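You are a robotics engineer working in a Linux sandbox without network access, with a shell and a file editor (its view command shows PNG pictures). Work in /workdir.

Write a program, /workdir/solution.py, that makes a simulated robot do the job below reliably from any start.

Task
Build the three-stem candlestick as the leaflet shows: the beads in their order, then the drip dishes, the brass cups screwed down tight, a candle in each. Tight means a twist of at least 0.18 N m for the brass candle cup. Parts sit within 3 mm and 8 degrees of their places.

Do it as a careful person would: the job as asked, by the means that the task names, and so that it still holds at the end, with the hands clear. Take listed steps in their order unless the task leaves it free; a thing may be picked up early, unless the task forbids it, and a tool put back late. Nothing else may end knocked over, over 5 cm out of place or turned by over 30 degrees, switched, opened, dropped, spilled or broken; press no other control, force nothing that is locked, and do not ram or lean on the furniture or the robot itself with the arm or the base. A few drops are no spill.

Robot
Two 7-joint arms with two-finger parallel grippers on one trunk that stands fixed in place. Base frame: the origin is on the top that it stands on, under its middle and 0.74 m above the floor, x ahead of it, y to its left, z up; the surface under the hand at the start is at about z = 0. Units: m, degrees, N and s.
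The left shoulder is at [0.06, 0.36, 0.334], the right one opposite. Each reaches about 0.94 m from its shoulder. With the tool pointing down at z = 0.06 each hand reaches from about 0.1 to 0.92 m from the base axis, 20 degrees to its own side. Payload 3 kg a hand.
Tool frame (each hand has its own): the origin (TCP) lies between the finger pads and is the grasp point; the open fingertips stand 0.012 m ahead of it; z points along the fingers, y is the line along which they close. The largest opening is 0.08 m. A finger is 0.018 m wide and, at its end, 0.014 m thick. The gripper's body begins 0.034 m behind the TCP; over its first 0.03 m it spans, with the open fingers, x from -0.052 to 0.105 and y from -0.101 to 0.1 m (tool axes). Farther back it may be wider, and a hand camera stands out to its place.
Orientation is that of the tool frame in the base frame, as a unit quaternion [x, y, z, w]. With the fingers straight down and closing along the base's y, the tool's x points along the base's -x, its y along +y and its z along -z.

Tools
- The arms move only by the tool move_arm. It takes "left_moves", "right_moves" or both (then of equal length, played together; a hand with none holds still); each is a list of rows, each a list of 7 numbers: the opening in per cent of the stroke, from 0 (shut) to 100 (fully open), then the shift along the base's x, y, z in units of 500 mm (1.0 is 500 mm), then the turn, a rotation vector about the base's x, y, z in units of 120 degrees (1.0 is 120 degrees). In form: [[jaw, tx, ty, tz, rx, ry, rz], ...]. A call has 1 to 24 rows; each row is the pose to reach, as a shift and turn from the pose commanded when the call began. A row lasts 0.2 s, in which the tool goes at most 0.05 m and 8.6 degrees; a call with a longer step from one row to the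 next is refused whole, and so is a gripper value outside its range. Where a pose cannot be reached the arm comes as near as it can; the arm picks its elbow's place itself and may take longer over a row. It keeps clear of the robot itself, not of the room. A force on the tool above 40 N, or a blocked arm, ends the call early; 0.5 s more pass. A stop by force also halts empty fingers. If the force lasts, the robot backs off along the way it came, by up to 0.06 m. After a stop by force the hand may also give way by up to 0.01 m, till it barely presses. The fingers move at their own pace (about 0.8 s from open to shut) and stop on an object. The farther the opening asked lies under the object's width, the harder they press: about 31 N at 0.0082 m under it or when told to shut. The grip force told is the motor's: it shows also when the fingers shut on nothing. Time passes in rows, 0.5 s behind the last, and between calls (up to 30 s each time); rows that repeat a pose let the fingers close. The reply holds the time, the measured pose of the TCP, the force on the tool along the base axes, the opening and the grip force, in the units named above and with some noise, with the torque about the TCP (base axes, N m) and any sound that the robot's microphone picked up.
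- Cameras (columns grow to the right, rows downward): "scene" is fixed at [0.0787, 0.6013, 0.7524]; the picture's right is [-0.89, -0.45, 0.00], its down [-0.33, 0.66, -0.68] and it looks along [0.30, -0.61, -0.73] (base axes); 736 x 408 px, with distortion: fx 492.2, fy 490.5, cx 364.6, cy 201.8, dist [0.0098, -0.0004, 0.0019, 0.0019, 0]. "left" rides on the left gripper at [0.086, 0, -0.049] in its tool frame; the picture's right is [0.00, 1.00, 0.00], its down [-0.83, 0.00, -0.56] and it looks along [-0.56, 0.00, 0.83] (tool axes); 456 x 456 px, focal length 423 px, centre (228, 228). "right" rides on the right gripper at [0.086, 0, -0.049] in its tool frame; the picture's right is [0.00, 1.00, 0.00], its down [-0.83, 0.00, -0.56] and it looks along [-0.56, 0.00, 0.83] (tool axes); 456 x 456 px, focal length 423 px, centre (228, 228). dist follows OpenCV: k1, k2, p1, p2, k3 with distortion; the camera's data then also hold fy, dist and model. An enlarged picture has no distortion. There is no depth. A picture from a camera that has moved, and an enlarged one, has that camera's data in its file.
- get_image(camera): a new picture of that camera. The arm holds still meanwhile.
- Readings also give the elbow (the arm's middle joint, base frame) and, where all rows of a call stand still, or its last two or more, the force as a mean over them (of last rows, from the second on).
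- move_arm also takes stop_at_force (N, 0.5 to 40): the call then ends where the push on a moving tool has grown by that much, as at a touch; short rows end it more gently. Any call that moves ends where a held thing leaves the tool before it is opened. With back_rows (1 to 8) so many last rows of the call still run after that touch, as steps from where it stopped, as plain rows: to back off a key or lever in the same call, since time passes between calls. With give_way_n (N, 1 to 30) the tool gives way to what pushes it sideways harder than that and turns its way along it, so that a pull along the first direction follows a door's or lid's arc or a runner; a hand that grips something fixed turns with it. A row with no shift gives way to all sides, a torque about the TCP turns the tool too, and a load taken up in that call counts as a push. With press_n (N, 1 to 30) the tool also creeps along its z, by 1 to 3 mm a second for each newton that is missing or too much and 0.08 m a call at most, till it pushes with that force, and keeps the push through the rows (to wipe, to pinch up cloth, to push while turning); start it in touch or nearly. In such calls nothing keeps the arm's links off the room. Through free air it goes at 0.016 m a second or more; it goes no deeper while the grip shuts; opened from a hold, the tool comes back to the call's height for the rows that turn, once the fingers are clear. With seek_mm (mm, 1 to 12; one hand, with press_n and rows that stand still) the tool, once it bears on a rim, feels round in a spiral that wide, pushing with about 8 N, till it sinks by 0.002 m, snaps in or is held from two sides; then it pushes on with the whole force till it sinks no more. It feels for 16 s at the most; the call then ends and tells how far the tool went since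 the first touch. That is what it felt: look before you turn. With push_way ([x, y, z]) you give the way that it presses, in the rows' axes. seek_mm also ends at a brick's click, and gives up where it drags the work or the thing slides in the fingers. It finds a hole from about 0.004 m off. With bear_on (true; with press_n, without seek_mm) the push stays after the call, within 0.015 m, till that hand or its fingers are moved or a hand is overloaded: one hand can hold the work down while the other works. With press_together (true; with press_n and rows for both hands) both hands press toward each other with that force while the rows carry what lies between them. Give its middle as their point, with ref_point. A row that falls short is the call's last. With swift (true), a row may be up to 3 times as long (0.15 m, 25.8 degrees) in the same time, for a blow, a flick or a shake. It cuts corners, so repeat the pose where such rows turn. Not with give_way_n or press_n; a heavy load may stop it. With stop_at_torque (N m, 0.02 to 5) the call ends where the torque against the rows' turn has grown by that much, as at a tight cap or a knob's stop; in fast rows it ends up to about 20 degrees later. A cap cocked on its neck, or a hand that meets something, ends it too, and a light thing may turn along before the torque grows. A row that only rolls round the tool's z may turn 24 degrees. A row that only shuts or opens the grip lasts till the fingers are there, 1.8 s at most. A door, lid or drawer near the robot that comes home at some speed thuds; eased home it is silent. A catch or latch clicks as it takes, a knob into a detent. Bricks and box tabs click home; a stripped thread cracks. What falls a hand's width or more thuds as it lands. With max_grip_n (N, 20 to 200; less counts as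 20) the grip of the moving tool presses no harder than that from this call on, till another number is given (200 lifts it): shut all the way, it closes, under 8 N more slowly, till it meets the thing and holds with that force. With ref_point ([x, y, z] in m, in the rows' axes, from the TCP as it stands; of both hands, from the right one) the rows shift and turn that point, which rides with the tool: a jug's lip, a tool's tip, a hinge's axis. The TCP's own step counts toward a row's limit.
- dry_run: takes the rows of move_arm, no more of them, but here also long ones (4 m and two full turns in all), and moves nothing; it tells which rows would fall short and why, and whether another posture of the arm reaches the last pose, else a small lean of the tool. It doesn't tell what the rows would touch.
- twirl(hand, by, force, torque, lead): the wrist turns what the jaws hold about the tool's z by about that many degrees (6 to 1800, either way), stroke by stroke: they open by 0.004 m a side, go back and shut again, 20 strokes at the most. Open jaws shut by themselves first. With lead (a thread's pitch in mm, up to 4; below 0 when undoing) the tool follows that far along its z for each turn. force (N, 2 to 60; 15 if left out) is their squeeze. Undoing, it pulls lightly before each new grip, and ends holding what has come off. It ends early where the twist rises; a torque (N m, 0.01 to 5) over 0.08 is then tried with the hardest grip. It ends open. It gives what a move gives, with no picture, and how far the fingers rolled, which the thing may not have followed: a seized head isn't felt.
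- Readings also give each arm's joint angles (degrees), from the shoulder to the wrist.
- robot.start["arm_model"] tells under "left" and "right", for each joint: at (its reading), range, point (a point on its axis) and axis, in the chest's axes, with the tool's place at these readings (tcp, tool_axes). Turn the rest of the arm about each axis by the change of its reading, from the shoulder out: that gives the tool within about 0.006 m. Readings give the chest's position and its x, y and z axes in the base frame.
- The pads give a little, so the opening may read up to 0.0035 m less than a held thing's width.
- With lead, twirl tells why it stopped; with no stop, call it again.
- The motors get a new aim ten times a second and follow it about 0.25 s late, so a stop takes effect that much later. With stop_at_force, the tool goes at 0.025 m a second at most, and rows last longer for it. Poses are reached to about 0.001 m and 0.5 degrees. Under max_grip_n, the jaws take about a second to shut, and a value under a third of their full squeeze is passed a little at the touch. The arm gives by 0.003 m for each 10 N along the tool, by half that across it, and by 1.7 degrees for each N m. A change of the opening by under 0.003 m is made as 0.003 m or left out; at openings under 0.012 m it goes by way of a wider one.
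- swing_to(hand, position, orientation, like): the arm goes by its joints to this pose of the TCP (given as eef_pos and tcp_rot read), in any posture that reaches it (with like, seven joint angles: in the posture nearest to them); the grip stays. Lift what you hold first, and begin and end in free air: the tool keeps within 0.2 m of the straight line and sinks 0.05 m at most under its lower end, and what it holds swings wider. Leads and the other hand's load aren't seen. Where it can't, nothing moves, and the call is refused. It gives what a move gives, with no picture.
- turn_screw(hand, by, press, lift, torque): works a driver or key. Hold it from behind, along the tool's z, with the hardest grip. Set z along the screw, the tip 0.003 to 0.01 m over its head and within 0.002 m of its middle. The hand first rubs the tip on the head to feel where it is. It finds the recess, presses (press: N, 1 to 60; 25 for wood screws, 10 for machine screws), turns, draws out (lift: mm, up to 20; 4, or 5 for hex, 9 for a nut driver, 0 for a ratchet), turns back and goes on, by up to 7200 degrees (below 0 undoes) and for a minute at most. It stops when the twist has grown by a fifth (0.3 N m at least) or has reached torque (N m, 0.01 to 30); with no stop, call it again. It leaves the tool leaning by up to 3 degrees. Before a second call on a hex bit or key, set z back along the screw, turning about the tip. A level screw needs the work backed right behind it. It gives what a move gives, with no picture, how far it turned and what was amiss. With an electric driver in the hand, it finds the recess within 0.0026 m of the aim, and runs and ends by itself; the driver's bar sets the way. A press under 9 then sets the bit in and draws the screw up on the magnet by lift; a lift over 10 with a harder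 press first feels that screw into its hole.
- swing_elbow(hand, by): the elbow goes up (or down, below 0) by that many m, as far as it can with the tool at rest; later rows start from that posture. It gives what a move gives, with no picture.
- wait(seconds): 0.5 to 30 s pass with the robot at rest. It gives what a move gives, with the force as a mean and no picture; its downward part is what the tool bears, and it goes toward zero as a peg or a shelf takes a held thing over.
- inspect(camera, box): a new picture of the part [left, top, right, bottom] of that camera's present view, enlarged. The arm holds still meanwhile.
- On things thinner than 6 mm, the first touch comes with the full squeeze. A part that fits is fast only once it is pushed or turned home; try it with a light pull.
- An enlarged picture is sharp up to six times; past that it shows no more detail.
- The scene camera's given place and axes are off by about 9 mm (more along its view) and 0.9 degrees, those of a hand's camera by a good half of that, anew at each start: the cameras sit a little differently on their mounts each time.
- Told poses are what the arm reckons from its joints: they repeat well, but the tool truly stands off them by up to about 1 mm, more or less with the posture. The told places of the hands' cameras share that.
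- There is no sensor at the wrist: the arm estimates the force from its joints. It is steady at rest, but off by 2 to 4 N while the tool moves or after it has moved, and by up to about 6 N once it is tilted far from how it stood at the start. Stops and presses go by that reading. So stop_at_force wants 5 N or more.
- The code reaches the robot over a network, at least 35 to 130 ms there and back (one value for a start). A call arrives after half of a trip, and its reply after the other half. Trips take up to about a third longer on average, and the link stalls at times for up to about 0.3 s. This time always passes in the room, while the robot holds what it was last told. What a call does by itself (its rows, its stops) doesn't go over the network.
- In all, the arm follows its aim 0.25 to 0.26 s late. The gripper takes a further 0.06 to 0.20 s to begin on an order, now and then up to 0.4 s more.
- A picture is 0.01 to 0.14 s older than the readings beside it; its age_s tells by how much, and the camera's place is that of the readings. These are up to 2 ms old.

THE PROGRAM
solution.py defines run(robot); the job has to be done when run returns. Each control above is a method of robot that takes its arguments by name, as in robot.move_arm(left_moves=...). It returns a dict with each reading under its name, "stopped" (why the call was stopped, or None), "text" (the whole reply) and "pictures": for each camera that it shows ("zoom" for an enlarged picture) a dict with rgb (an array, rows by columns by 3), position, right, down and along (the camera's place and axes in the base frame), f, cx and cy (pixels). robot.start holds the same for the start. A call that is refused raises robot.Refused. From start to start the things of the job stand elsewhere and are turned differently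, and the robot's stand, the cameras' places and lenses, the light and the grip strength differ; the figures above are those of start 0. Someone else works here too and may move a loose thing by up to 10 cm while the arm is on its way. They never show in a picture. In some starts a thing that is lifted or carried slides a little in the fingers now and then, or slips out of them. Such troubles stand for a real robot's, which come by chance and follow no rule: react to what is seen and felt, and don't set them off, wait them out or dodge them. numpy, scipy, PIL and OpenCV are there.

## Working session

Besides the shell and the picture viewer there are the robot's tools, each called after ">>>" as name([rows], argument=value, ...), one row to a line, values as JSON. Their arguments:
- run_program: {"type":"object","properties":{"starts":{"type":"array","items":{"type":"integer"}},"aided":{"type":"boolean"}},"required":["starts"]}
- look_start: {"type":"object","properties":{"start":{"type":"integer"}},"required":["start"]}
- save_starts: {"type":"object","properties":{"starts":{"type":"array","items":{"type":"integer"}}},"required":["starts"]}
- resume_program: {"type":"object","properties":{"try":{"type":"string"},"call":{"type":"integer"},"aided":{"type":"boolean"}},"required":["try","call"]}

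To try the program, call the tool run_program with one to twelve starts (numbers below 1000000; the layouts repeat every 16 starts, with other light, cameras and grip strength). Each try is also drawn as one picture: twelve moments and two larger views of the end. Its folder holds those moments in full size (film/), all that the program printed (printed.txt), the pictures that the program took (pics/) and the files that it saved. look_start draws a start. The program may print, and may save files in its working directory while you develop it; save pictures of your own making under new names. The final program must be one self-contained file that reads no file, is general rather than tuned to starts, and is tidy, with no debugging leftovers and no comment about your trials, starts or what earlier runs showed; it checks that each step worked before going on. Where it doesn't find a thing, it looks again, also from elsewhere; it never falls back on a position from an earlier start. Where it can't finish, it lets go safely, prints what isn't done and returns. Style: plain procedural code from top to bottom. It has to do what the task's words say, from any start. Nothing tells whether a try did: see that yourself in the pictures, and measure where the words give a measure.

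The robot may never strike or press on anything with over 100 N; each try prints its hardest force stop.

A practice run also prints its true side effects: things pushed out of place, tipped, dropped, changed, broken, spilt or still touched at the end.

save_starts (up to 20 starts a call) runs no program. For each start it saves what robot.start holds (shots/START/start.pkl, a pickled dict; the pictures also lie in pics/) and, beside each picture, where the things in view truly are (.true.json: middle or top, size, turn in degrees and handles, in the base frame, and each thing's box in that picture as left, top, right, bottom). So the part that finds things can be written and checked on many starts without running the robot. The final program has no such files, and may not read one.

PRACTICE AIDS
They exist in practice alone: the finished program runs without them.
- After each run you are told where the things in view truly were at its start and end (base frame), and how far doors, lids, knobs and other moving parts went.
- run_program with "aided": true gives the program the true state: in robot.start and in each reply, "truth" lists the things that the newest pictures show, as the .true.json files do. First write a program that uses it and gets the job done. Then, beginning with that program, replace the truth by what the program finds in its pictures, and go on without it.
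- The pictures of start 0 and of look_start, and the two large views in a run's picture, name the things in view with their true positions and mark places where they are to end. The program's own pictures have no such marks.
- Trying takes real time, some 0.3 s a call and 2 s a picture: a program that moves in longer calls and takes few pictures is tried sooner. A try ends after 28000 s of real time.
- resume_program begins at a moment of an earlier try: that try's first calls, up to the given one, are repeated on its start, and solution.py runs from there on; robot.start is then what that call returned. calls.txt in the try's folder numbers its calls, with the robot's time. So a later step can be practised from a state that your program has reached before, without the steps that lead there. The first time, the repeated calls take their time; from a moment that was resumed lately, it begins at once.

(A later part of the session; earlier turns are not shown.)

View /workdir/view/keep.png

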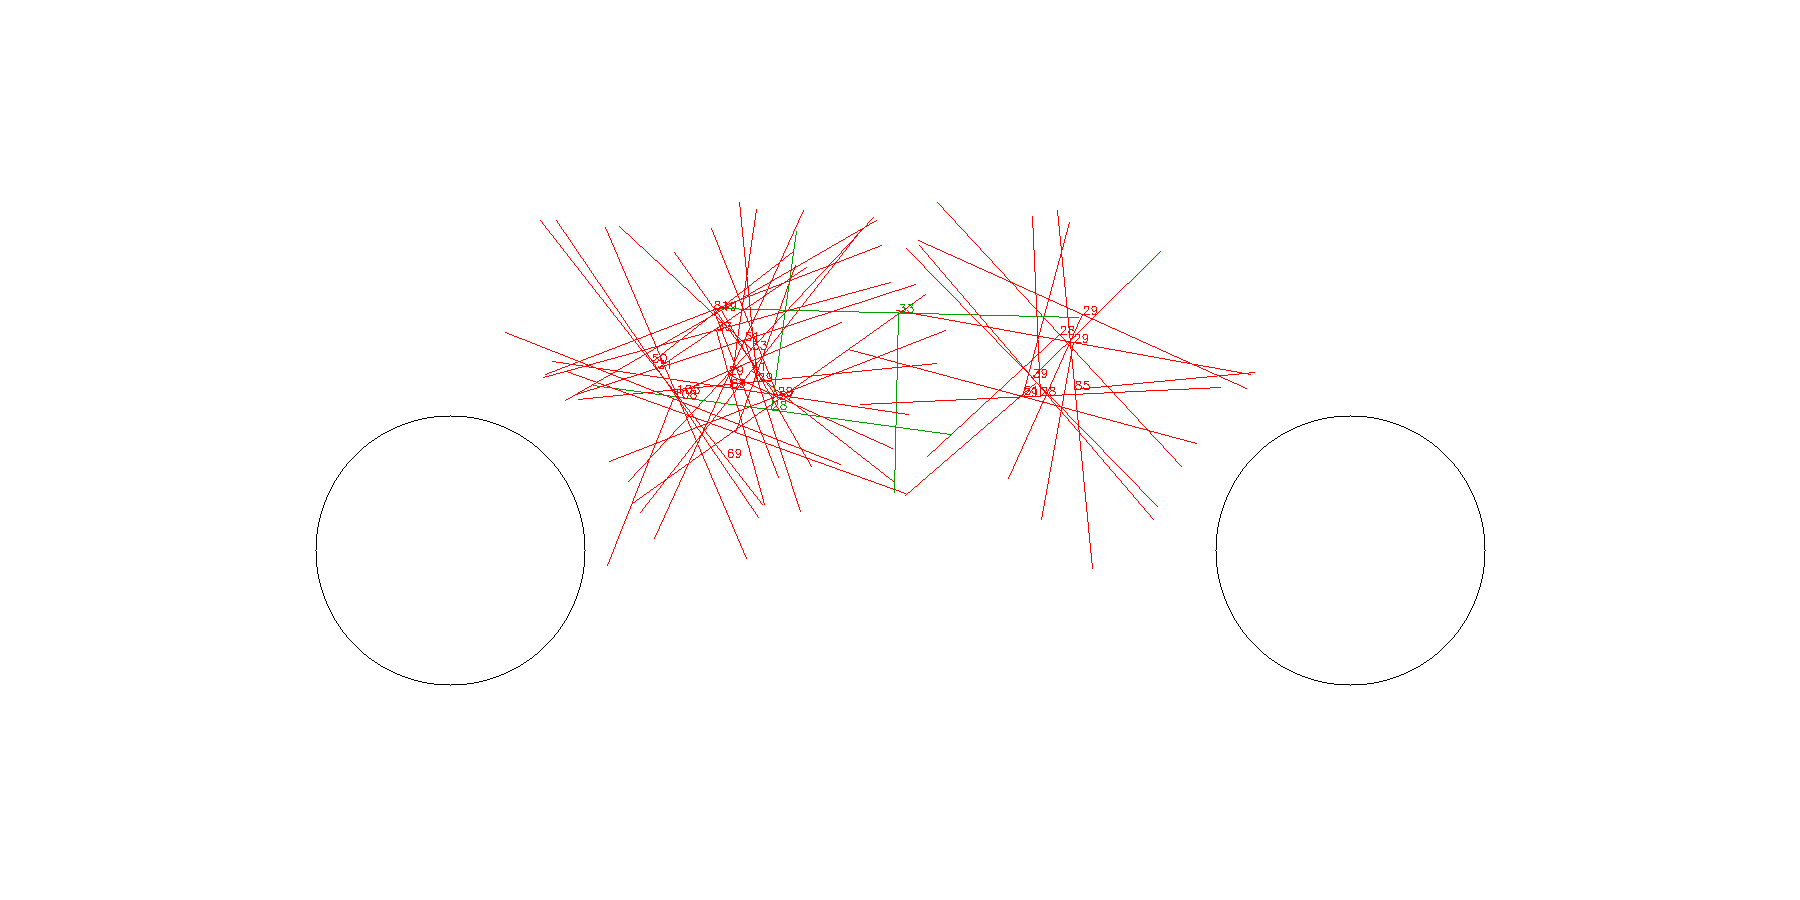

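```bash
cd /workdir && ls && wc -l src/*.py && cat dev/build.sh
```

```text
dev
pics
runs
shots
solution.py
src
start0
view
   25 src/a_head.py
   18 src/b_const.py
   46 src/b_kinds.py
  126 src/c_geom.py
  137 src/d_coll.py
   41 src/d_stand.py
  166 src/e_move.py
  103 src/f_view.py
  123 src/g_fit.py
  159 src/h_find.py
  218 src/i_parts.py
  173 src/j_plan.py
  218 src/k_act.py
  144 src/l_job.py
 1697 total
#!/bin/bash
# usage: build.sh out extra-files...
cd /workdir; out=$1; shift; cat src/[a-y]_*.py "$@" > $out
```

```bash
cd /workdir && cat src/a_head.py src/b_const.py src/b_kinds.py src/c_geom.py src/d_coll.py src/d_stand.py
```

```text
"""Build the three-stem candlestick: beads, drip dishes, screwed-on cups, candles.

The hand cameras are calibrated and the table is surveyed.  Every part is then
measured by fitting its shape to enlarged pictures, stood upright if need be,
put on its stem and checked.  Lengths are in metres; poses are 4 x 4 matrices
in the base frame.
"""
import heapq

import cv2
import numpy as np
from scipy.optimize import least_squares
from scipy.spatial.transform import Rotation

HANDS = ("left", "right")
OTHER = {"left": "right", "right": "left"}
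UP = np.array([0.0, 0.0, 1.0])
MM = 0.001

world = {}  # the robot, its last readings and all that has been measured


class Setback(Exception):
    """A step did not work out; the scene has to be looked at afresh."""


FULL_OPENING = 0.08
FAR_ENOUGH = 0.03   # gaps beyond this count as free
SWING_ROOM = 0.02   # room kept while the arm swings
READY = (0, -35, 0, 135, 0, 80, 0)    # joint angles, degrees
PARKED = (0, -80, 0, 120, 0, 80, 0)
CAMERA_MOUNT = np.array([[0, -0.829, -0.5592, 0.086], [1, 0, 0, 0], [0, -0.5592, 0.829, -0.049], [0, 0, 0, 1]])

BOARD_HALF = (0.14, 0.32, 0.012)
LEAFLET_HALF_WIDTH = 0.21
STAND_HALF = (0.04, 0.118, 0.042)
TIPS = np.array([(0, -0.09, 0.122), (0, 0, 0.14), (0, 0.09, 0.122)])  # the stems' tops, from the stand's middle
RACK_REACH, RACK_TOP = 0.033, 0.033  # the candles' rack, round each candle
PITCH = 0.00125     # of the stems' thread
SEATED = 0.0025     # a part is home within this of its seat
HANDLING_GRIP = 25  # N
TIGHT = 0.25        # N m, with a margin over what is asked
MOST_MOVES, MOST_SETBACKS = 24, 8  # in one step


def kind(colour, outline, circles, rounding=1, either_way=False, shown_from=-100):
    """A round part: its outline (radius, height) and the circles on it that show, in mm from its middle.

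    A circle is (radius, height, end it is seen from, least cosine between that end and the line of sight).
    """
    if either_way:
        top = outline[-1][1]
        circles = circles + [(6.2, top, 1, 0.25), (4.7, top - 1.5, 1, 0.6)]
        circles += [(r, -z, -end, least) for r, z, end, least in circles]
        outline = [(r, -z) for r, z in outline[::-1] if z] + outline
    outline, circles = np.array(outline) * MM, np.reshape(circles, (-1, 4)) * (MM, MM, 1, 1)
    return {"outline": outline, "circles": circles, "colour": colour, "either way": either_way,
            "radius": outline[:, 0].max(), "height": np.ptp(outline[:, 1]), "rounding": rounding * MM,
            "shown from": shown_from * MM}


KINDS = {
    "green": kind("green", [(18, 0), (17.9, 5), (16.5, 11.5), (13.2, 17)], [(13.3, 17, 1, 0.1)], 5, True),
    "blue": kind("blue", [(20.9, 0), (20.2, 4), (18.6, 8), (15.6, 12), (10.6, 16)], [], 12, True),
    "purple": kind("purple", [(22, 0), (21.5, 4.2), (12.1, 16)], [(12.1, 16, 1, 0.1)], 12, True),
    "yellow": kind("yellow", [(15, 0), (15, 13), (13, 15)], [(13.4, 15, 1, 0.1)], 2, True),
    "orange": kind("orange", [(25, 0), (24.5, 4.6), (21, 8.6), (16, 11)], [], 8, True),
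    "dish": kind("white", [(17.5, -8), (22.5, -5), (27, -0.6), (27, 8)],
                 [(27, 8, 1, 0.1), (24, 8, 1, 0.1), (4.5, -3.2, 1, 0.55), (5.5, -8, -1, 0.2)], 2),
    "cup": kind("yellow", [(13, -17), (13.4, -16), (13.4, 15.5), (12.9, 17)],
                [(11.5, 17, 1, 0.15), (12.9, 17, 1, 0.15), (5, -17, -1, 0.2), (13, -17, -1, 0.15)]),
    "candle": kind("red", [(9.8, -41), (9.8, 28), (7.8, 35), (2.5, 41)], [], 2, shown_from=-17),
    "tip": kind("yellow", [(4, -19.7), (4, -1), (3, 0)], [(3, 0, 1, 0.1)]),
}

# Typical colours as (log red/green, log blue/green).
COLOURS = {
    "green": [(-0.24, -0.3)], "blue": [(-0.24, 0.36)], "purple": [(0.38, 0.34)], "red": [(1.1, -0.17)],
    "orange": [(0.55, -0.72), (0.8, -1.05)], "yellow": [(0.08, -0.68), (0.22, -0.95), (0.42, -1.4)],
    "plain": [(0.0, -0.03), (0.1, -0.2), (0.17, -0.32), (0.32, -0.2), (0.29, -0.47)],
}

# The leaflet's steps, as (part, stem).
JOB = [("green", 0), ("green", 2), ("purple", 1), ("blue", 0), ("blue", 2), ("yellow", 1), ("orange", 1)]
JOB += [(name, stem) for name in ("dish", "cup", "candle") for stem in (0, 2, 1)]
SUNK = {"dish": 0.010, "cup": 0.020}  # how far the next part reaches down into these
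RESTING_TILTS = {"candle": (90,), "cup": (75, 90, 105), "yellow": (75, 90), "dish": (20, 40, 65, 90, 130, 155)}
GRIP_ABOVE_MIDDLE = {"dish": 0.002, "cup": 0.006, "candle": 0.016}
RIGHTS_ITSELF = {"dish": 86, "candle": 1}  # from tilts under this, in degrees, a part drops upright

# ------------------------------------------------------------------ geometry

def unit(v):
    v = np.asarray(v, float)
    return v / np.maximum(np.linalg.norm(v, axis=-1, keepdims=True), 1e-12)


def angle_between(a, b):
    return np.degrees(np.arccos(np.clip(np.sum(unit(a) * unit(b), -1), -1, 1)))


def pose(position=(0, 0, 0), rotation=np.eye(3)):
    T = np.eye(4)
    T[:3, :3], T[:3, 3] = rotation, position
    return T


def turn(axis, degrees):
    return Rotation.from_rotvec(unit(axis) * np.radians(degrees)).as_matrix()


def shifted(T, shift):
    T = np.array(T)
    T[..., :3, 3] += shift
    return T


def backed(T, distance):
    """The tool pose drawn back along its own fingers."""
    return shifted(T, -distance * T[..., :3, 2])


def raised(T, distance):
    return shifted(T, distance * UP)


def apply(T, points):
    return points @ np.swapaxes(T[..., :3, :3], -1, -2) + T[..., None, :3, 3]


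def upright_to(axis):
    """The least rotation that takes z to the axis."""
    hinge = np.cross(UP, axis)
    return turn(hinge if np.linalg.norm(hinge) > 1e-9 else (1, 0, 0), angle_between(UP, axis))


def tool_rotation(yaw, lean=0.0):
    """Fingers down, turned by yaw; a positive lean raises the camera's side."""
    return turn(UP, yaw) @ turn((0, 1, 0), lean) @ np.diag([-1.0, 1.0, -1.0])


# ---------------------------------------------------------------- kinematics

def read_arm(start, hand):
    model = start["arm_model"][hand]
    chest = pose(start["chest position"], np.array(start["chest axes"]).T)
    tool = pose(model["tcp"], Rotation.from_matrix(np.array(model["tool_axes"]).T).as_matrix())
    return {"at": np.radians(model["at"]), "range": np.radians(model["range"]),
            "point": apply(chest, np.array(model["point"])),
            "axis": unit(np.array(model["axis"]) @ chest[:3, :3].T), "tool": chest @ tool}


def forward(hand, postures):
    """Tool poses, joint points and joint axes for a batch of postures."""
    arm = world["arms"][hand]
    postures = np.atleast_2d(postures)
    T = np.tile(np.eye(4), (len(postures), 1, 1))
    points, axes = [], []
    for j in range(7):
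        points.append(T[:, :3, :3] @ arm["point"][j] + T[:, :3, 3])
        axes.append(T[:, :3, :3] @ arm["axis"][j])
        K = np.cross(np.eye(3), arm["axis"][j])
        by = (postures[:, j] - arm["at"][j])[:, None, None]
        T[:, :3, :3] = T[:, :3, :3] @ (np.eye(3) + np.sin(by) * K + (1 - np.cos(by)) * (K @ K))
        T[:, :3, 3] = points[-1] - T[:, :3, :3] @ arm["point"][j]
    return T @ arm["tool"], np.stack(points, 1), np.stack(axes, 1)


def strain(hand, postures):
    """How awkward the postures are (near a limit, elbow or wrist twisted), with its gradient."""
    low, high = world["arms"][hand]["range"].T
    near_low, near_high = np.exp((low - postures) / 0.12), np.exp((postures - high) / 0.12)
    twist = np.array([0.02, 0.03, 0.15, 0.0, 0.08, 0.0, 0.0])
    cost = (near_low + near_high + twist * postures ** 2).sum(-1)
    return cost, (near_high - near_low) / 0.12 + 2 * twist * postures


def inverse(hand, poses, postures, relax=0):
    """Postures for the poses, from the given ones; the first `relax` steps also ease the strain."""
    low, high = world["arms"][hand]["range"].T
    q = np.array(postures, float)
    for step in range(relax + 14):
        T, points, axes = forward(hand, q)
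        twist = Rotation.from_matrix(poses[:, :3, :3] @ np.swapaxes(T[:, :3, :3], 1, 2)).as_rotvec()
        error = np.hstack([poses[:, :3, 3] - T[:, :3, 3], 0.3 * twist])
        J = np.concatenate([np.cross(axes, T[:, None, :3, 3] - points), 0.3 * axes], 2)
        ease = np.clip(-0.5 * strain(hand, q)[1], -0.15, 0.15) * (step < relax)
        wanted = error[..., None] - np.swapaxes(J, 1, 2) @ ease[..., None]
        change = ease + (J @ np.linalg.solve(np.swapaxes(J, 1, 2) @ J + 3e-4 * np.eye(6), wanted))[..., 0]
        change /= np.maximum(1, np.abs(change).max(1, keepdims=True) / 0.4)
        q = np.clip(q + change, low + 0.04, high - 0.04)
        if step >= relax and np.abs(error).max() < 0.1 * MM:
            break
    return q, np.linalg.norm(error, axis=1) < 0.5 * MM


def first_guesses(hand, poses):
    """Several starting postures for each pose: the elbow to either side, the wrist roughly rolled."""
    arm = world["arms"][hand]
    out = poses[:, :3, 3] - 0.2 * poses[:, :3, 2] - arm["point"][0]
    bearing = np.arctan2(out[:, 1], out[:, 0]) * arm["axis"][0, 2]
    far = np.clip((np.hypot(out[:, 0], out[:, 1]) - 0.3) / 0.45, 0, 1)
    guesses = []
    for elbow, wrist in ((0, 0), (0.8, 0), (-0.8, 0), (0, 1.5), (0, -1.5)):
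        q = np.zeros((len(poses), 7))
        q[:, 0], q[:, 2], q[:, 4] = bearing - elbow, elbow, wrist
        q[:, 1], q[:, 3], q[:, 5] = -0.1 + far, 2.7 - 1.5 * far, 0.8
        T, _, axes = forward(hand, q)
        has, wants = T[:, :3, 1], poses[:, :3, 1]
        roll = np.arctan2(np.sum(np.cross(has, wants) * axes[:, 6], 1), np.sum(has * wants, 1))
        middle = arm["range"][6].mean()
        q[:, 6] = (roll - middle + np.pi) % (2 * np.pi) - np.pi + middle
        guesses.append(q)
    return np.stack(guesses, 1)


# ---------------------------------------------------------------- collisions

def box(T, half, rounding=0.0):
    return {"pose": T, "half": np.array(half, float) - rounding, "rounding": rounding}


def cylinder(centre, axis, radius, half_length, rounding=0.0):
    return box(pose(centre, upright_to(axis)), (radius, half_length), rounding)


def capsule(a, b, radius):
    a, b = np.asarray(a, float), np.asarray(b, float)
    return cylinder((a + b) / 2, b - a, radius, np.linalg.norm(b - a) / 2 + radius, radius)


def distance_to(shape, points):
    local = np.abs((points - shape["pose"][:3, 3]) @ shape["pose"][:3, :3])
    if len(shape["half"]) == 2:
        local = np.stack([np.hypot(local[..., 0], local[..., 1]), local[..., 2]], -1)
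    over = local - shape["half"]
    outside = np.sqrt(np.sum(np.maximum(over, 0) ** 2, -1))
    return outside + np.minimum(over.max(-1), 0) - shape["rounding"]


def clearance(balls, shapes):
    """The least gap, up to FAR_ENOUGH, between each set of balls (x, y, z, radius) and the shapes."""
    centres = balls[..., :3].mean(1)
    spread = (np.linalg.norm(balls[..., :3] - centres[:, None], axis=-1) + balls[..., 3]).max(1)
    gaps = np.full(len(balls), FAR_ENOUGH)
    for shape in shapes:
        near = np.flatnonzero(distance_to(shape, centres) - spread < gaps)
        if len(near):
            gap = distance_to(shape, balls[near, :, :3]) - balls[near, :, 3]
            gaps[near] = np.minimum(gaps[near], gap.min(1))
    return gaps


def box_skin(low, high, step, margin):
    """Balls all over the faces of a box."""
    ticks = [np.linspace(a, b, int(np.ceil((b - a) / step)) + 1) for a, b in zip(low, high)]
    grid = np.stack(np.meshgrid(*ticks), -1).reshape(-1, 3)
    skin = grid[(np.isclose(grid, low) | np.isclose(grid, high)).any(1)]
    return np.column_stack([skin, np.full(len(skin), margin)])


def gripper_balls(opening):
    """The fingers and the gripper's body, in the tool frame, as separate sets of balls."""
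    finger = box_skin((-0.009, 0, -0.034), (0.009, 0.014, 0.012), 0.008, 0.001)
    finger[:, 1] += opening / 2 + np.clip(-finger[:, 2] - 0.004, 0, 0.03) * 0.45 * (finger[:, 1] > 0)
    camera = box_skin((-0.014, -0.015, -0.028), (0.014, 0.015, 0.002), 0.015, 0.004)
    camera[:, :3] = apply(CAMERA_MOUNT @ pose(rotation=turn(UP, 90)), camera[:, :3]) + (0.0, 0, -0.004)
    return [np.vstack([finger, finger * (1, -1, 1, 1)]),
            box_skin((-0.018, -0.1, -0.06), (0.018, 0.1, -0.035), 0.013, 0.005),
            np.vstack([camera, box_skin((-0.052, -0.018, -0.082), (-0.03, 0.018, -0.044), 0.013, 0.004),
                       [(x, 0, -0.1 + 0.33 * (x - 0.03), 0.012) for x in (0.04, 0.055, 0.07)]]),
            np.array([(0, y, z, 0.032) for y in np.linspace(-0.08, 0.08, 7) for z in (-0.08, -0.115)]
                     + [(0, 0, z, 0.055) for z in (-0.145, -0.18, -0.215, -0.25)])]


def part_balls(name, grip):
    """A held part in the tool frame; grip is its pose there."""
    ring = np.radians(np.arange(0, 360, 30))
    skin = np.array([(r * np.cos(a), r * np.sin(a), z) for r, z in KINDS[name]["outline"] for a in ring])
    return np.column_stack([apply(grip, skin), np.zeros(len(skin))])


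def tool_clearance(poses, ball_sets, shapes):
    gaps = np.full(len(poses), FAR_ENOUGH)
    for balls in ball_sets:
        free = np.flatnonzero(gaps > -0.002)
        radii = np.broadcast_to(balls[:, 3:], (len(free), len(balls), 1))
        placed = np.concatenate([apply(poses[free], balls[:, :3]), radii], 2)
        gaps[free] = np.minimum(gaps[free], clearance(placed, shapes))
    return gaps


def link_balls(hand, postures):
    """The arm from above the shoulder to the wrist."""
    _, point, axis = forward(hand, postures)
    along = unit(np.sum((point[:, 4] - point[:, 3]) * axis[:, 4], 1, keepdims=True) * axis[:, 4])
    balls = [(point[:, 1] + t * (point[:, 2] - point[:, 1]), 0.07) for t in (0.7, 0.9)]
    balls += [(point[:, 3] + side * axis[:, 3], 0.07) for side in (-0.05, 0.05)]
    balls += [(point[:, 4] - back * along, 0.07) for back in (0.32, 0.25)]
    balls += [(point[:, 4] - back * along + side * axis[:, 5], radius)
              for back in (0.17, 0.09, 0.0) for side, radius in ((0.0, 0.062), (0.07, 0.06))]
    return np.stack([np.column_stack([c, np.full(len(c), r)]) for c, r in balls], 1)


def robot_shapes(hand, other_parked=False):
    """What the hand has to keep clear of on the robot itself: trunk, both pedestals, the other arm."""
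    shapes = [capsule((0, 0, 0), (0, 0, 0.9), 0.04), box(pose((0, 0, 0.0)), (0.085, 0.045, 0.05)),
              box(pose((0, 0, 0.95)), (0.13, 0.15, 0.15))]
    for side in HANDS:
        shoulder = world["arms"][side]["point"][0]
        foot = shoulder * (1, 1, 0)
        shapes += [capsule(foot, shoulder, 0.075), capsule(foot + (-0.09, 0, 0.04), foot + (-0.02, 0, 0.04), 0.08),
                   box(pose(foot + (-0.07, 0, 0)), (0.085, 0.096, 0.025), 0.015)]
    T, point, axis = (v[0] for v in forward(OTHER[hand], np.radians(PARKED) if other_parked else posture(OTHER[hand])))
    shapes += [capsule(point[1] - 0.06 * axis[1], point[1] + 0.06 * axis[1], 0.08),
               capsule(point[1], point[2], 0.085), capsule(point[3], point[4], 0.11),
               capsule(point[4], T[:3, 3] - 0.07 * T[:3, 2], 0.13)]
    return shapes


def part_shape(part):
    shape = KINDS[part["kind"]]
    return cylinder(part["centre"], part["axis"], shape["radius"], shape["height"] / 2, shape["rounding"])


def things(without_part=None, without_stem=None):
    """What stands and lies about on the table and the board."""
    parts = [part_shape(part) for part in world["parts"] if part is not without_part]
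    return world["room"] + world["rack"] + stand_shapes(without_stem) + parts


def obstacles(hand, without_part=None):
    return robot_shapes(hand) + world["floors"] + things(without_part)


def postures_for(hand, stages, shapes):
    """For each series of poses, the easiest posture to begin it in, and its strain (infinite where none is clear)."""
    guesses = first_guesses(hand, stages[0])
    first = np.hstack([inverse(hand, np.repeat(stages[0], guesses.shape[1], 0), guesses.reshape(-1, 7), relax)[0]
                       .reshape(guesses.shape) for relax in (26, 2)])
    series, count = first.shape[:2]
    first, cost = first.reshape(-1, 7), np.zeros(series * count)
    for poses in stages:
        alive = np.flatnonzero(np.isfinite(cost))
        if len(alive):
            q, reached = inverse(hand, poses[alive // count], first[alive])
            gaps = clearance(link_balls(hand, q), shapes)
            here = np.where(reached & (gaps > -0.008), strain(hand, q)[0] + 30 * (FAR_ENOUGH - gaps), np.inf)
            cost[alive] = np.maximum(cost[alive], here)
    best = cost.reshape(-1, count).argmin(1) + count * np.arange(series)
    return first[best], cost[best]



# ----------------------------------------------------------------- the stand

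def stack_top(names):
    """The height at which the next part rests on a stack of these."""
    return STAND_HALF[2] + sum(KINDS[name]["height"] - SUNK.get(name, 0) for name in names)


def on_stem(stem, height):
    return apply(world["stand"], TIPS * (1, 1, 0))[stem] + height * UP


def seat(name, stem):
    """Where the middle of that part comes to be when it is the next on the stem."""
    return on_stem(stem, stack_top(world["stacks"][stem]) + KINDS[name]["height"] / 2)


def crown(stem):
    """The topmost thing of a stem: its kind, its height, and from where up it shows."""
    stack = world["stacks"][stem]
    if stack and stack[-1] in ("cup", "candle"):
        return stack[-1], stack_top(stack[:-1]) + KINDS[stack[-1]]["height"] / 2, None
    return "tip", TIPS[stem, 2], stack_top(stack) - TIPS[stem, 2] + 0.002


def stand_base():
    return box(world["stand"], STAND_HALF)


def stand_shapes(without_stem=None):
    if world["stand"] is None:
        return []
    shapes = [stand_base()]
    for stem, stack in enumerate(world["stacks"]):
        if stem != without_stem:
            shapes.append(capsule(on_stem(stem, 0), on_stem(stem, TIPS[stem, 2] - 0.004), 0.006))
        for level, name in enumerate(stack):
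            centre = on_stem(stem, stack_top(stack[:level]) + KINDS[name]["height"] / 2)
            shapes.append(part_shape({"kind": name, "centre": centre, "axis": UP}))
    return shapes
```

```bash
cd /workdir && cat src/e_move.py src/f_view.py src/g_fit.py
```

```text
# -------------------------------------------------------------------- motion

def call(control, **arguments):
    """Use a control of the robot and keep its readings."""
    reply = getattr(world["robot"], control)(**arguments)
    if "t" in reply:
        world["readings"] = reply
    return reply


def tool_pose(hand):
    readings = world["readings"]
    return pose(readings[hand + "_eef_pos"], Rotation.from_quat(readings[hand + "_tcp_rot"]).as_matrix())


def posture(hand):
    return np.radians(world["readings"][hand + "_joint angles"])


def grip_width(hand):
    return world["readings"][hand + "_grip_width"]


def rows_through(hand, poses):
    now = tool_pose(hand)
    jaw = 100 * world["opening"][hand] / FULL_OPENING
    twists = Rotation.from_matrix(poses[:, :3, :3] @ now[:3, :3].T).as_rotvec(degrees=True)
    rows = np.column_stack([np.full(len(poses), jaw), (poses[:, :3, 3] - now[:3, 3]) / 0.5, twists / 120])
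    return {hand + "_moves": rows.tolist()}


def move(hand, poses, **options):
    """Take the tool through the poses, one a row; tell why the move stopped, if it did."""
    return call("move_arm", **rows_through(hand, poses), **options)["stopped"]


def line(start, end, step):
    shift = end[:3, 3] - start[:3, 3]
    twist = Rotation.from_matrix(end[:3, :3] @ start[:3, :3].T).as_rotvec()
    count = int(np.clip(np.ceil(max(np.linalg.norm(shift) / step, np.linalg.norm(twist) / 0.1)), 1, 24))
    return np.array([pose(start[:3, 3] + t * shift, Rotation.from_rotvec(t * twist).as_matrix() @ start[:3, :3])
                     for t in np.arange(1, count + 1) / count])


def slide(hand, T, step=0.02, **options):
    return move(hand, line(tool_pose(hand), T, step), **options)


def set_jaws(hand, opening, **options):
    world["opening"][hand] = float(np.clip(opening, 0, FULL_OPENING))
    slide(hand, tool_pose(hand), **options)


def carried_balls(hand):
    held = world["held"]
    load = [part_balls(held["part"]["kind"], held["grip"])] if held and held["hand"] == hand else []
    return gripper_balls(grip_width(hand)) + load


def path_gaps(hand, start, end, shapes):
    """Tool places, and gaps to the shapes, while the joints go straight from one posture to the other."""
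    t = np.linspace(0, 1, 4 + int(np.abs(end - start).sum() / 0.06))
    path = start + t[:, None] * (end - start)
    T = forward(hand, path)[0]
    gaps = np.minimum(tool_clearance(T, carried_balls(hand), shapes), clearance(link_balls(hand, path), shapes))
    return T[:, :3, 3], gaps


def leg_is_clear(leg, route_ends):
    """A way may be as narrow as the ends of the whole route are, but has to widen away from them."""
    places, gaps = leg
    needed = np.min([gap[0] + 0.1 * np.linalg.norm(places - place[0], axis=1) for place, gap in route_ends], 0)
    return (gaps >= np.minimum(needed - 0.002, SWING_ROOM)).all()


def waypoints(hand, start, goal):
    """Postures to travel by: above both ends, above the middle, and drawn in toward the shoulder."""
    ends = np.array([start, (start + goal) / 2, goal])
    poses = forward(hand, ends)[0]
    rises = (0.03, 0.07, 0.13, 0.22)
    above, reached = inverse(hand, np.concatenate([shifted(poses, rise * UP) for rise in rises]), np.tile(ends, (len(rises), 1)))
    drawn_in = [(q[0] + q[2], lift, 0, elbow, 0, np.radians(180) - lift - elbow, q[6])
                for q in ends for lift, elbow in np.radians([(-35, 135), (-25, 155), (-5, 140)])]
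    return [start, goal] + list(above[reached]) + list(np.array(drawn_in))


def find_route(hand, goal, shapes):
    """The quickest clear chain of postures that leads to the goal, or None."""
    nodes = np.array(waypoints(hand, posture(hand), goal))
    seconds = 0.8 + np.degrees(np.abs(nodes[:, None] - nodes)).max(2) / 42
    seconds += 4 * np.linalg.norm(forward(hand, nodes)[0][:, None, :3, 3] - forward(hand, nodes)[0][:, :3, 3], axis=2)
    ends = [path_gaps(hand, q, q, shapes) for q in nodes[:2]]
    queue, settled = [(0, 0, [0])], set()
    while queue:
        _, spent, chain = heapq.heappop(queue)
        last = chain[-1]
        if last in settled or (last and not leg_is_clear(path_gaps(hand, *nodes[chain[-2:]], shapes), ends)):
            continue
        if last == 1:
            return nodes[chain[1:]]
        settled.add(last)
        for other in set(range(len(nodes))) - settled:
            cost = spent + seconds[last, other]
            heapq.heappush(queue, (cost + (other != 1) * seconds[other, 1], cost, chain + [other]))
    return None


def swing(hand, q):
    T = forward(hand, q)[0][0]
    return call("swing_to", hand=hand, position=T[:3, 3].tolist(), like=np.degrees(q).tolist(),
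                orientation=Rotation.from_matrix(T[:3, :3]).as_quat().tolist())["stopped"]


def follow(hand, q):
    """Lead the tool, row by row, the way it would go if the joints went straight to the posture."""
    start = posture(hand)
    path = forward(hand, start + np.linspace(0, 1, 200)[:, None] * (q - start))[0]
    shifts = np.linalg.norm(np.diff(path[:, :3, 3], axis=0), axis=1)
    twists = Rotation.from_matrix(path[1:, :3, :3] @ np.swapaxes(path[:-1, :3, :3], 1, 2)).magnitude()
    progress = np.cumsum(np.maximum(shifts / 0.035, np.degrees(twists) / 6))
    marks = np.linspace(0, progress[-1], int(progress[-1]) + 2)[1:]
    path = path[1 + np.minimum(np.searchsorted(progress, marks), len(progress) - 1)]
    for first in range(0, len(path), 24):
        stopped = move(hand, path[first:first + 24])
        if stopped:
            return stopped
    return None


def go_leg(hand, q):
    """Swing where the joints' way is roomy and plain; close to the robot itself, or leaning back, use rows."""
    places, gaps = path_gaps(hand, posture(hand), q, robot_shapes(hand))
    astray = np.linalg.norm(np.cross(places - places[0], unit(places[-1] - places[0])), axis=1).max()
    sinks = places[[0, -1], 2].min() - places[:, 2].min()
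    if gaps.min() >= FAR_ENOUGH and astray < 0.16 and sinks < 0.04 and places[:, 2].max() < 0.55:
        try:
            return swing(hand, q)
        except world["robot"].Refused:
            pass
    return follow(hand, q)


def travel(hand, goal):
    """Bring the arm to a posture through free air; tell whether it got there."""
    held = world["held"]
    shapes = obstacles(hand, held and held["part"])
    route = find_route(hand, goal, shapes)
    for q in [] if route is None else route:
        stopped = go_leg(hand, q)
        if stopped:
            raise Setback(f"the {hand} arm was stopped on its way: {stopped}")
    return route is not None


def take_turn(hand):
    """Lean the other arm back, out of this one's way, and bring this one forward."""
    for side, wanted in ((OTHER[hand], PARKED), (hand, READY)):
        if (tool_pose(side)[2, 3] > 0.55) != (wanted is PARKED):
            for stage in (READY, wanted):
                q = np.radians(stage)
                q[6] = np.clip(posture(side)[6], -2, 0.5)
                if np.abs(q - posture(side)).max() > 0.1 and not travel(side, q):
                    raise Setback(f"the {side} arm found no way")
    world["working hand"] = hand



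# ------------------------------------------------------------------ pictures

def picture(hand, region=None):
    """A picture of the hand's camera, or a region of it enlarged."""
    reply = call("inspect", camera=hand, box=region) if region else call("get_image", camera=hand)
    data = reply["pictures"]["zoom" if region else hand]
    axes = Rotation.from_matrix(np.column_stack([data["right"], data["down"], data["along"]])).as_matrix()
    tool = tool_pose(hand)
    return {"hand": hand, "rgb": data["rgb"], "told": pose((tool @ CAMERA_MOUNT)[:3, 3], axes), "f": data["f"],
            "middle": np.array([data["cx"], data["cy"]]) - 0.5, "tool": tool, "opening": grip_width(hand)}


def steady_picture(hand):
    call("wait", seconds=0.5)
    return picture(hand)


def camera_pose(view):
    return view["told"] @ world["mount error"][view["hand"]]


def project(view, points):
    T = camera_pose(view)
    local = (points - T[:3, 3]) @ T[:3, :3]
    return view["middle"] + view["f"] * local[..., :2] / np.maximum(local[..., 2:], 1e-3)


def rays(view, pixels):
    flat = (np.asarray(pixels, float) - view["middle"]) / view["f"]
    return unit(np.concatenate([flat, np.ones_like(flat[..., :1])], -1) @ camera_pose(view)[:3, :3].T)


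def at_height(view, pixels, height):
    """Where the pixels' rays meet a level plane."""
    eye, along = camera_pose(view)[:3, 3], rays(view, pixels)
    return eye + along * (height - eye[2]) / np.minimum(along[..., 2:], -1e-3)


def in_sight(view, points):
    """Whether the points lie in the picture and are not behind the fingers."""
    pixels = project(view, points)
    seen = (pixels > 1).all(-1) & (pixels < np.array(view["rgb"].shape[1::-1]) - 2).all(-1)
    eye, local = ((p - view["tool"][:3, 3]) @ view["tool"][:3, :3] for p in (camera_pose(view)[:3, 3], points))
    for x in np.linspace(-0.009, 0.009, 5):
        meets = eye + (local - eye) * (x - eye[0]) / np.minimum(local[..., :1] - eye[0], -1e-3)
        beside = np.abs(meets[..., 1]) - view["opening"] / 2
        seen &= (local[..., 0] > x - 0.004) | (meets[..., 2] > 0.0135) | (beside < -0.001) | (beside > 0.024)
    return seen


def region_about(view, point, reach):
    """The square of the picture that holds what lies within reach of a point; None if the point is out of view."""
    size, middle = view["rgb"].shape[0], project(view, point)
    if not in_sight(view, point):
        return None
    half = int(np.clip(reach * view["f"] / np.linalg.norm(point - view["told"][:3, 3]), size / 12, size / 2 - 1))
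    left, top = (int(v) for v in np.clip(middle - half, 0, size - 2 * half))
    return [left, top, left + 2 * half, top + 2 * half]


def close_up(view, point, reach):
    region = region_about(view, point, reach)
    return region and picture(view["hand"], region)


def crop(view, point, reach):
    region = region_about(view, point, reach)
    return region and {**view, "rgb": view["rgb"][region[1]:region[3], region[0]:region[2]], "middle": view["middle"] - region[:2]}


def look_at(hand, target, distance, wish):
    """A picture of the target from where `wish`, a cost of the viewing direction, is low; None if there is no way."""
    turns = np.array([tool_rotation(yaw, lean) for yaw in range(0, 360, 20) for lean in (-15, 0, 18, 34, 52)])
    directions = turns @ CAMERA_MOUNT[:3, 2]
    poses = np.array([pose(target - distance * d - R @ CAMERA_MOUNT[:3, 3], R) for R, d in zip(turns, directions)])
    shapes = obstacles(hand)
    sight = target - np.linspace(0.05, distance, 16)[:, None] * directions[:, None]
    blocked = clearance(np.concatenate([sight, np.full((len(sight), 16, 1), 0.012)], 2), shapes) < 0
    free = np.flatnonzero(tool_clearance(poses, carried_balls(hand), shapes) > 0.015)
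    if len(free) == 0:
        return None
    q, cost = postures_for(hand, [poses[free]], shapes)
    cost += (wish(directions) + 2 * blocked)[free] + 0.15 * np.abs(q - posture(hand)).max(1)
    for i in np.argsort(cost)[:4]:
        if np.isfinite(cost[i]) and travel(hand, q[i]):
            return steady_picture(hand)
    return None


def from_above(directions):
    return angle_between(directions, -UP) / 12


def unlike(views):
    """The wish for a slanting view from another side than those so far."""
    def wish(directions):
        cost = np.abs(angle_between(directions, -UP) - 34) / 25
        for view in views:
            cost += np.clip(58 - angle_between(directions, view["told"][:3, 2]), 0, None) ** 2 / 900
        return cost
    return wish


# ------------------------------------------------------------ fitting shapes

RIM = 48  # points on an outline


def tints(rgb, blur):
    """Brightness, redness and blueness of each pixel, as logarithms."""
    light = np.log(cv2.GaussianBlur(rgb.astype(np.float32), (0, 0), blur) + 8)
    return light - light[..., 1:2] * np.float32([1, 0, 1])


def likeness(tint, colour):
    """How far, from 0 to 1, each pixel is of that colour."""
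    def distance(names):
        return np.min([np.hypot(tint[..., 0] - u, tint[..., 2] - v) for name in names for u, v in COLOURS[name]], 0)
    if colour == "white":
        bright = tint[..., 1] - np.percentile(tint[::4, ::4, 1], 97)
        return np.clip(1.15 + bright / 0.7, 0, 1) * np.clip(2.5 - np.hypot(tint[..., 0], tint[..., 2]) / 0.2, 0, 1)
    return np.clip(0.5 + (distance(set(COLOURS) - {colour}) - distance([colour])) / 0.2, 0, 1)


def across(axes):
    """Two directions square to each axis and to each other."""
    first = unit(np.cross(axes, (0.36, 0.8, 0.48)))
    return first, np.cross(axes, first)


def fan(axes, count):
    angles = np.linspace(0, 2 * np.pi, count, endpoint=False)[:, None]
    first, second = across(axes)
    return np.cos(angles) * first[:, None] + np.sin(angles) * second[:, None]


def outline_points(shape, centres, axes, eye):
    """Evenly spaced points on the outline that each posed shape has from the eye, and the outward normals."""
    sight, axes = (centres - eye)[:, None], axes[:, None]
    sideways = fan(unit(sight[:, 0]), 36)
    normals = sideways
    for _ in range(2):
        along = np.sum(normals * axes, -1, keepdims=True)
        extent = np.sqrt(1 - np.minimum(along ** 2, 1)) * shape["outline"][:, 0] + along * shape["outline"][:, 1]
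        corner, outward = shape["outline"][extent.argmax(-1)], unit(normals - along * axes)
        normals = unit(sideways - sight * extent.max(-1, keepdims=True) / np.sum(sight ** 2, -1, keepdims=True))
    corners = corner[..., :1] * outward + corner[..., 1:] * axes
    sides = np.roll(corners, -1, 1) - corners
    normals = np.cross(sides, sight + corners)
    lengths = np.linalg.norm(normals, axis=-1) + 1e-12
    ends = np.cumsum(lengths, 1)
    marks = ends[:, -1:] * (np.arange(RIM) + 0.5) / RIM
    side = (np.arange(len(ends))[:, None], (ends[:, None] < marks[..., None]).sum(-1))
    share = 1 - (ends[side] - marks) / lengths[side]
    return centres[:, None] + corners[side] + share[..., None] * sides[side], unit(normals[side])


def edge_points(shape, centres, axes, eye):
    """Points, normals and weights of all edges in sight: first the outline, then the circles."""
    points, normals = ([v] for v in outline_points(shape, centres, axes, eye))
    weights = [np.ones(points[0].shape[:2])]
    spokes = fan(axes, 20)
    for radius, height, end, least in shape["circles"]:
        ring = centres[:, None] + height * axes[:, None] + radius * spokes
        points.append(ring)
        normals.append(unit(np.cross(np.cross(axes[:, None], spokes), ring - eye)))
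        facing = end * np.sum(unit(eye - ring) * axes[:, None], -1)
        weights.append(np.clip((facing - least) / 0.15, 0, 1))
    return np.hstack(points), np.hstack(normals), np.hstack(weights)


def find_edges(view, layers, points, normals, reach):
    """How far along each normal, within reach, the picture has its edge, and how plain that edge is (0 to 1)."""
    pixels = project(view, points)
    steps = np.linspace(-1.2, 1.2, 13, dtype=np.float32)
    stride = (project(view, points + reach * normals) - pixels).astype(np.float32)
    probes = (pixels.astype(np.float32)[..., None, :] + steps[:, None] * stride[..., None, :]).reshape(len(points), -1, 2)
    seen = cv2.remap(layers, probes, None, cv2.INTER_LINEAR, borderMode=cv2.BORDER_REPLICATE).reshape(*points.shape[:2], 13, 4)
    change = seen[..., :-2, :] - seen[..., 2:, :]
    contrast = np.sqrt(np.sum(change[..., :3] ** 2, -1))
    strength = contrast / (contrast + 0.07)
    strength[:, :RIM] *= 0.35 + 0.65 * np.clip(2 * change[:, :RIM, :, 3], -0.3, 1)
    liked = strength * (1 - 0.3 * steps[1:-1] ** 2)
    best = liked.argmax(-1)[..., None]
    near = contrast ** 2 * (np.abs(np.arange(11) - best) <= 1) + 1e-9
    offsets = reach * (near * steps[1:-1]).sum(-1) / near.sum(-1)
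    return offsets, np.take_along_axis(strength, best, -1)[..., 0], in_sight(view, points)


def fit(name, views, centres, axes, give, reaches, shown_from=None):
    """Fit the shape to the pictures from each first guess; return the best centre and axis, and their score.

    `give` is how freely (x, y, z in m, axis in radians) a fit may leave its guess; `reaches` are in mm.
    Edges lower on the part than `shown_from` count as hidden.
    """
    shape = KINDS[name]
    shown_from = shape["shown from"] if shown_from is None else shown_from
    centres, axes = (np.array(v, float) for v in np.broadcast_arrays(np.atleast_2d(centres), np.atleast_2d(axes)))
    give = np.array([*give[:3], give[3], give[3], give[3]])
    stiffness, moved = (1.5 * MM / give) ** 2, np.zeros((len(centres), 6))
    for reach in np.array(reaches) * MM:
        stacks = []
        for view in views:
            scale = view["f"] / np.linalg.norm(centres[0] - view["told"][:3, 3])
            tint = tints(view["rgb"], max(0.6, 0.13 * reach * scale))
            stacks.append(np.dstack([tint, likeness(tint, shape["colour"])]).astype(np.float32))
        for _ in range(3):
            normal_matrix, pull, support, counted = np.diag(stiffness), -stiffness * moved, 0, 0
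            for view, layers in zip(views, stacks):
                points, normals, weights = edge_points(shape, centres, axes, camera_pose(view)[:3, 3])
                offsets, strength, seen = find_edges(view, layers, points, normals, reach)
                seen &= np.sum((points - centres[:, None]) * axes[:, None], -1) > shown_from
                agreement = strength / (1 + (offsets / max(0.4 * reach, 0.7 * MM)) ** 2) - 0.3
                support, counted = support + (weights * seen * agreement).sum(1), counted + seen[:, :RIM].sum(1)
                weights = weights * seen * strength ** 2 / (1 + (offsets / (0.5 * reach)) ** 2)
                slopes = np.concatenate([normals, np.cross(points - centres[:, None], normals)], -1)
                normal_matrix = normal_matrix + np.swapaxes(slopes * weights[..., None], 1, 2) @ slopes
                pull = pull + np.sum(slopes * (weights * offsets)[..., None], 1)
            step = np.linalg.solve(normal_matrix + np.diag([0.1] * 3 + [3e-5] * 3), pull[..., None])[..., 0]
            centres, axes, moved = centres + step[:, :3], unit(axes + np.cross(step[:, 3:], axes)), moved + step
        scores = support / np.maximum(counted, 24) - 0.02 * np.sum((moved / give) ** 2, 1)
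        keep = np.argsort(-scores)[:max(len(scores) // 3, 16)]
        centres, axes, moved, scores = centres[keep], axes[keep], moved[keep], scores[keep]
    return centres[0], axes[0], scores[0]
```

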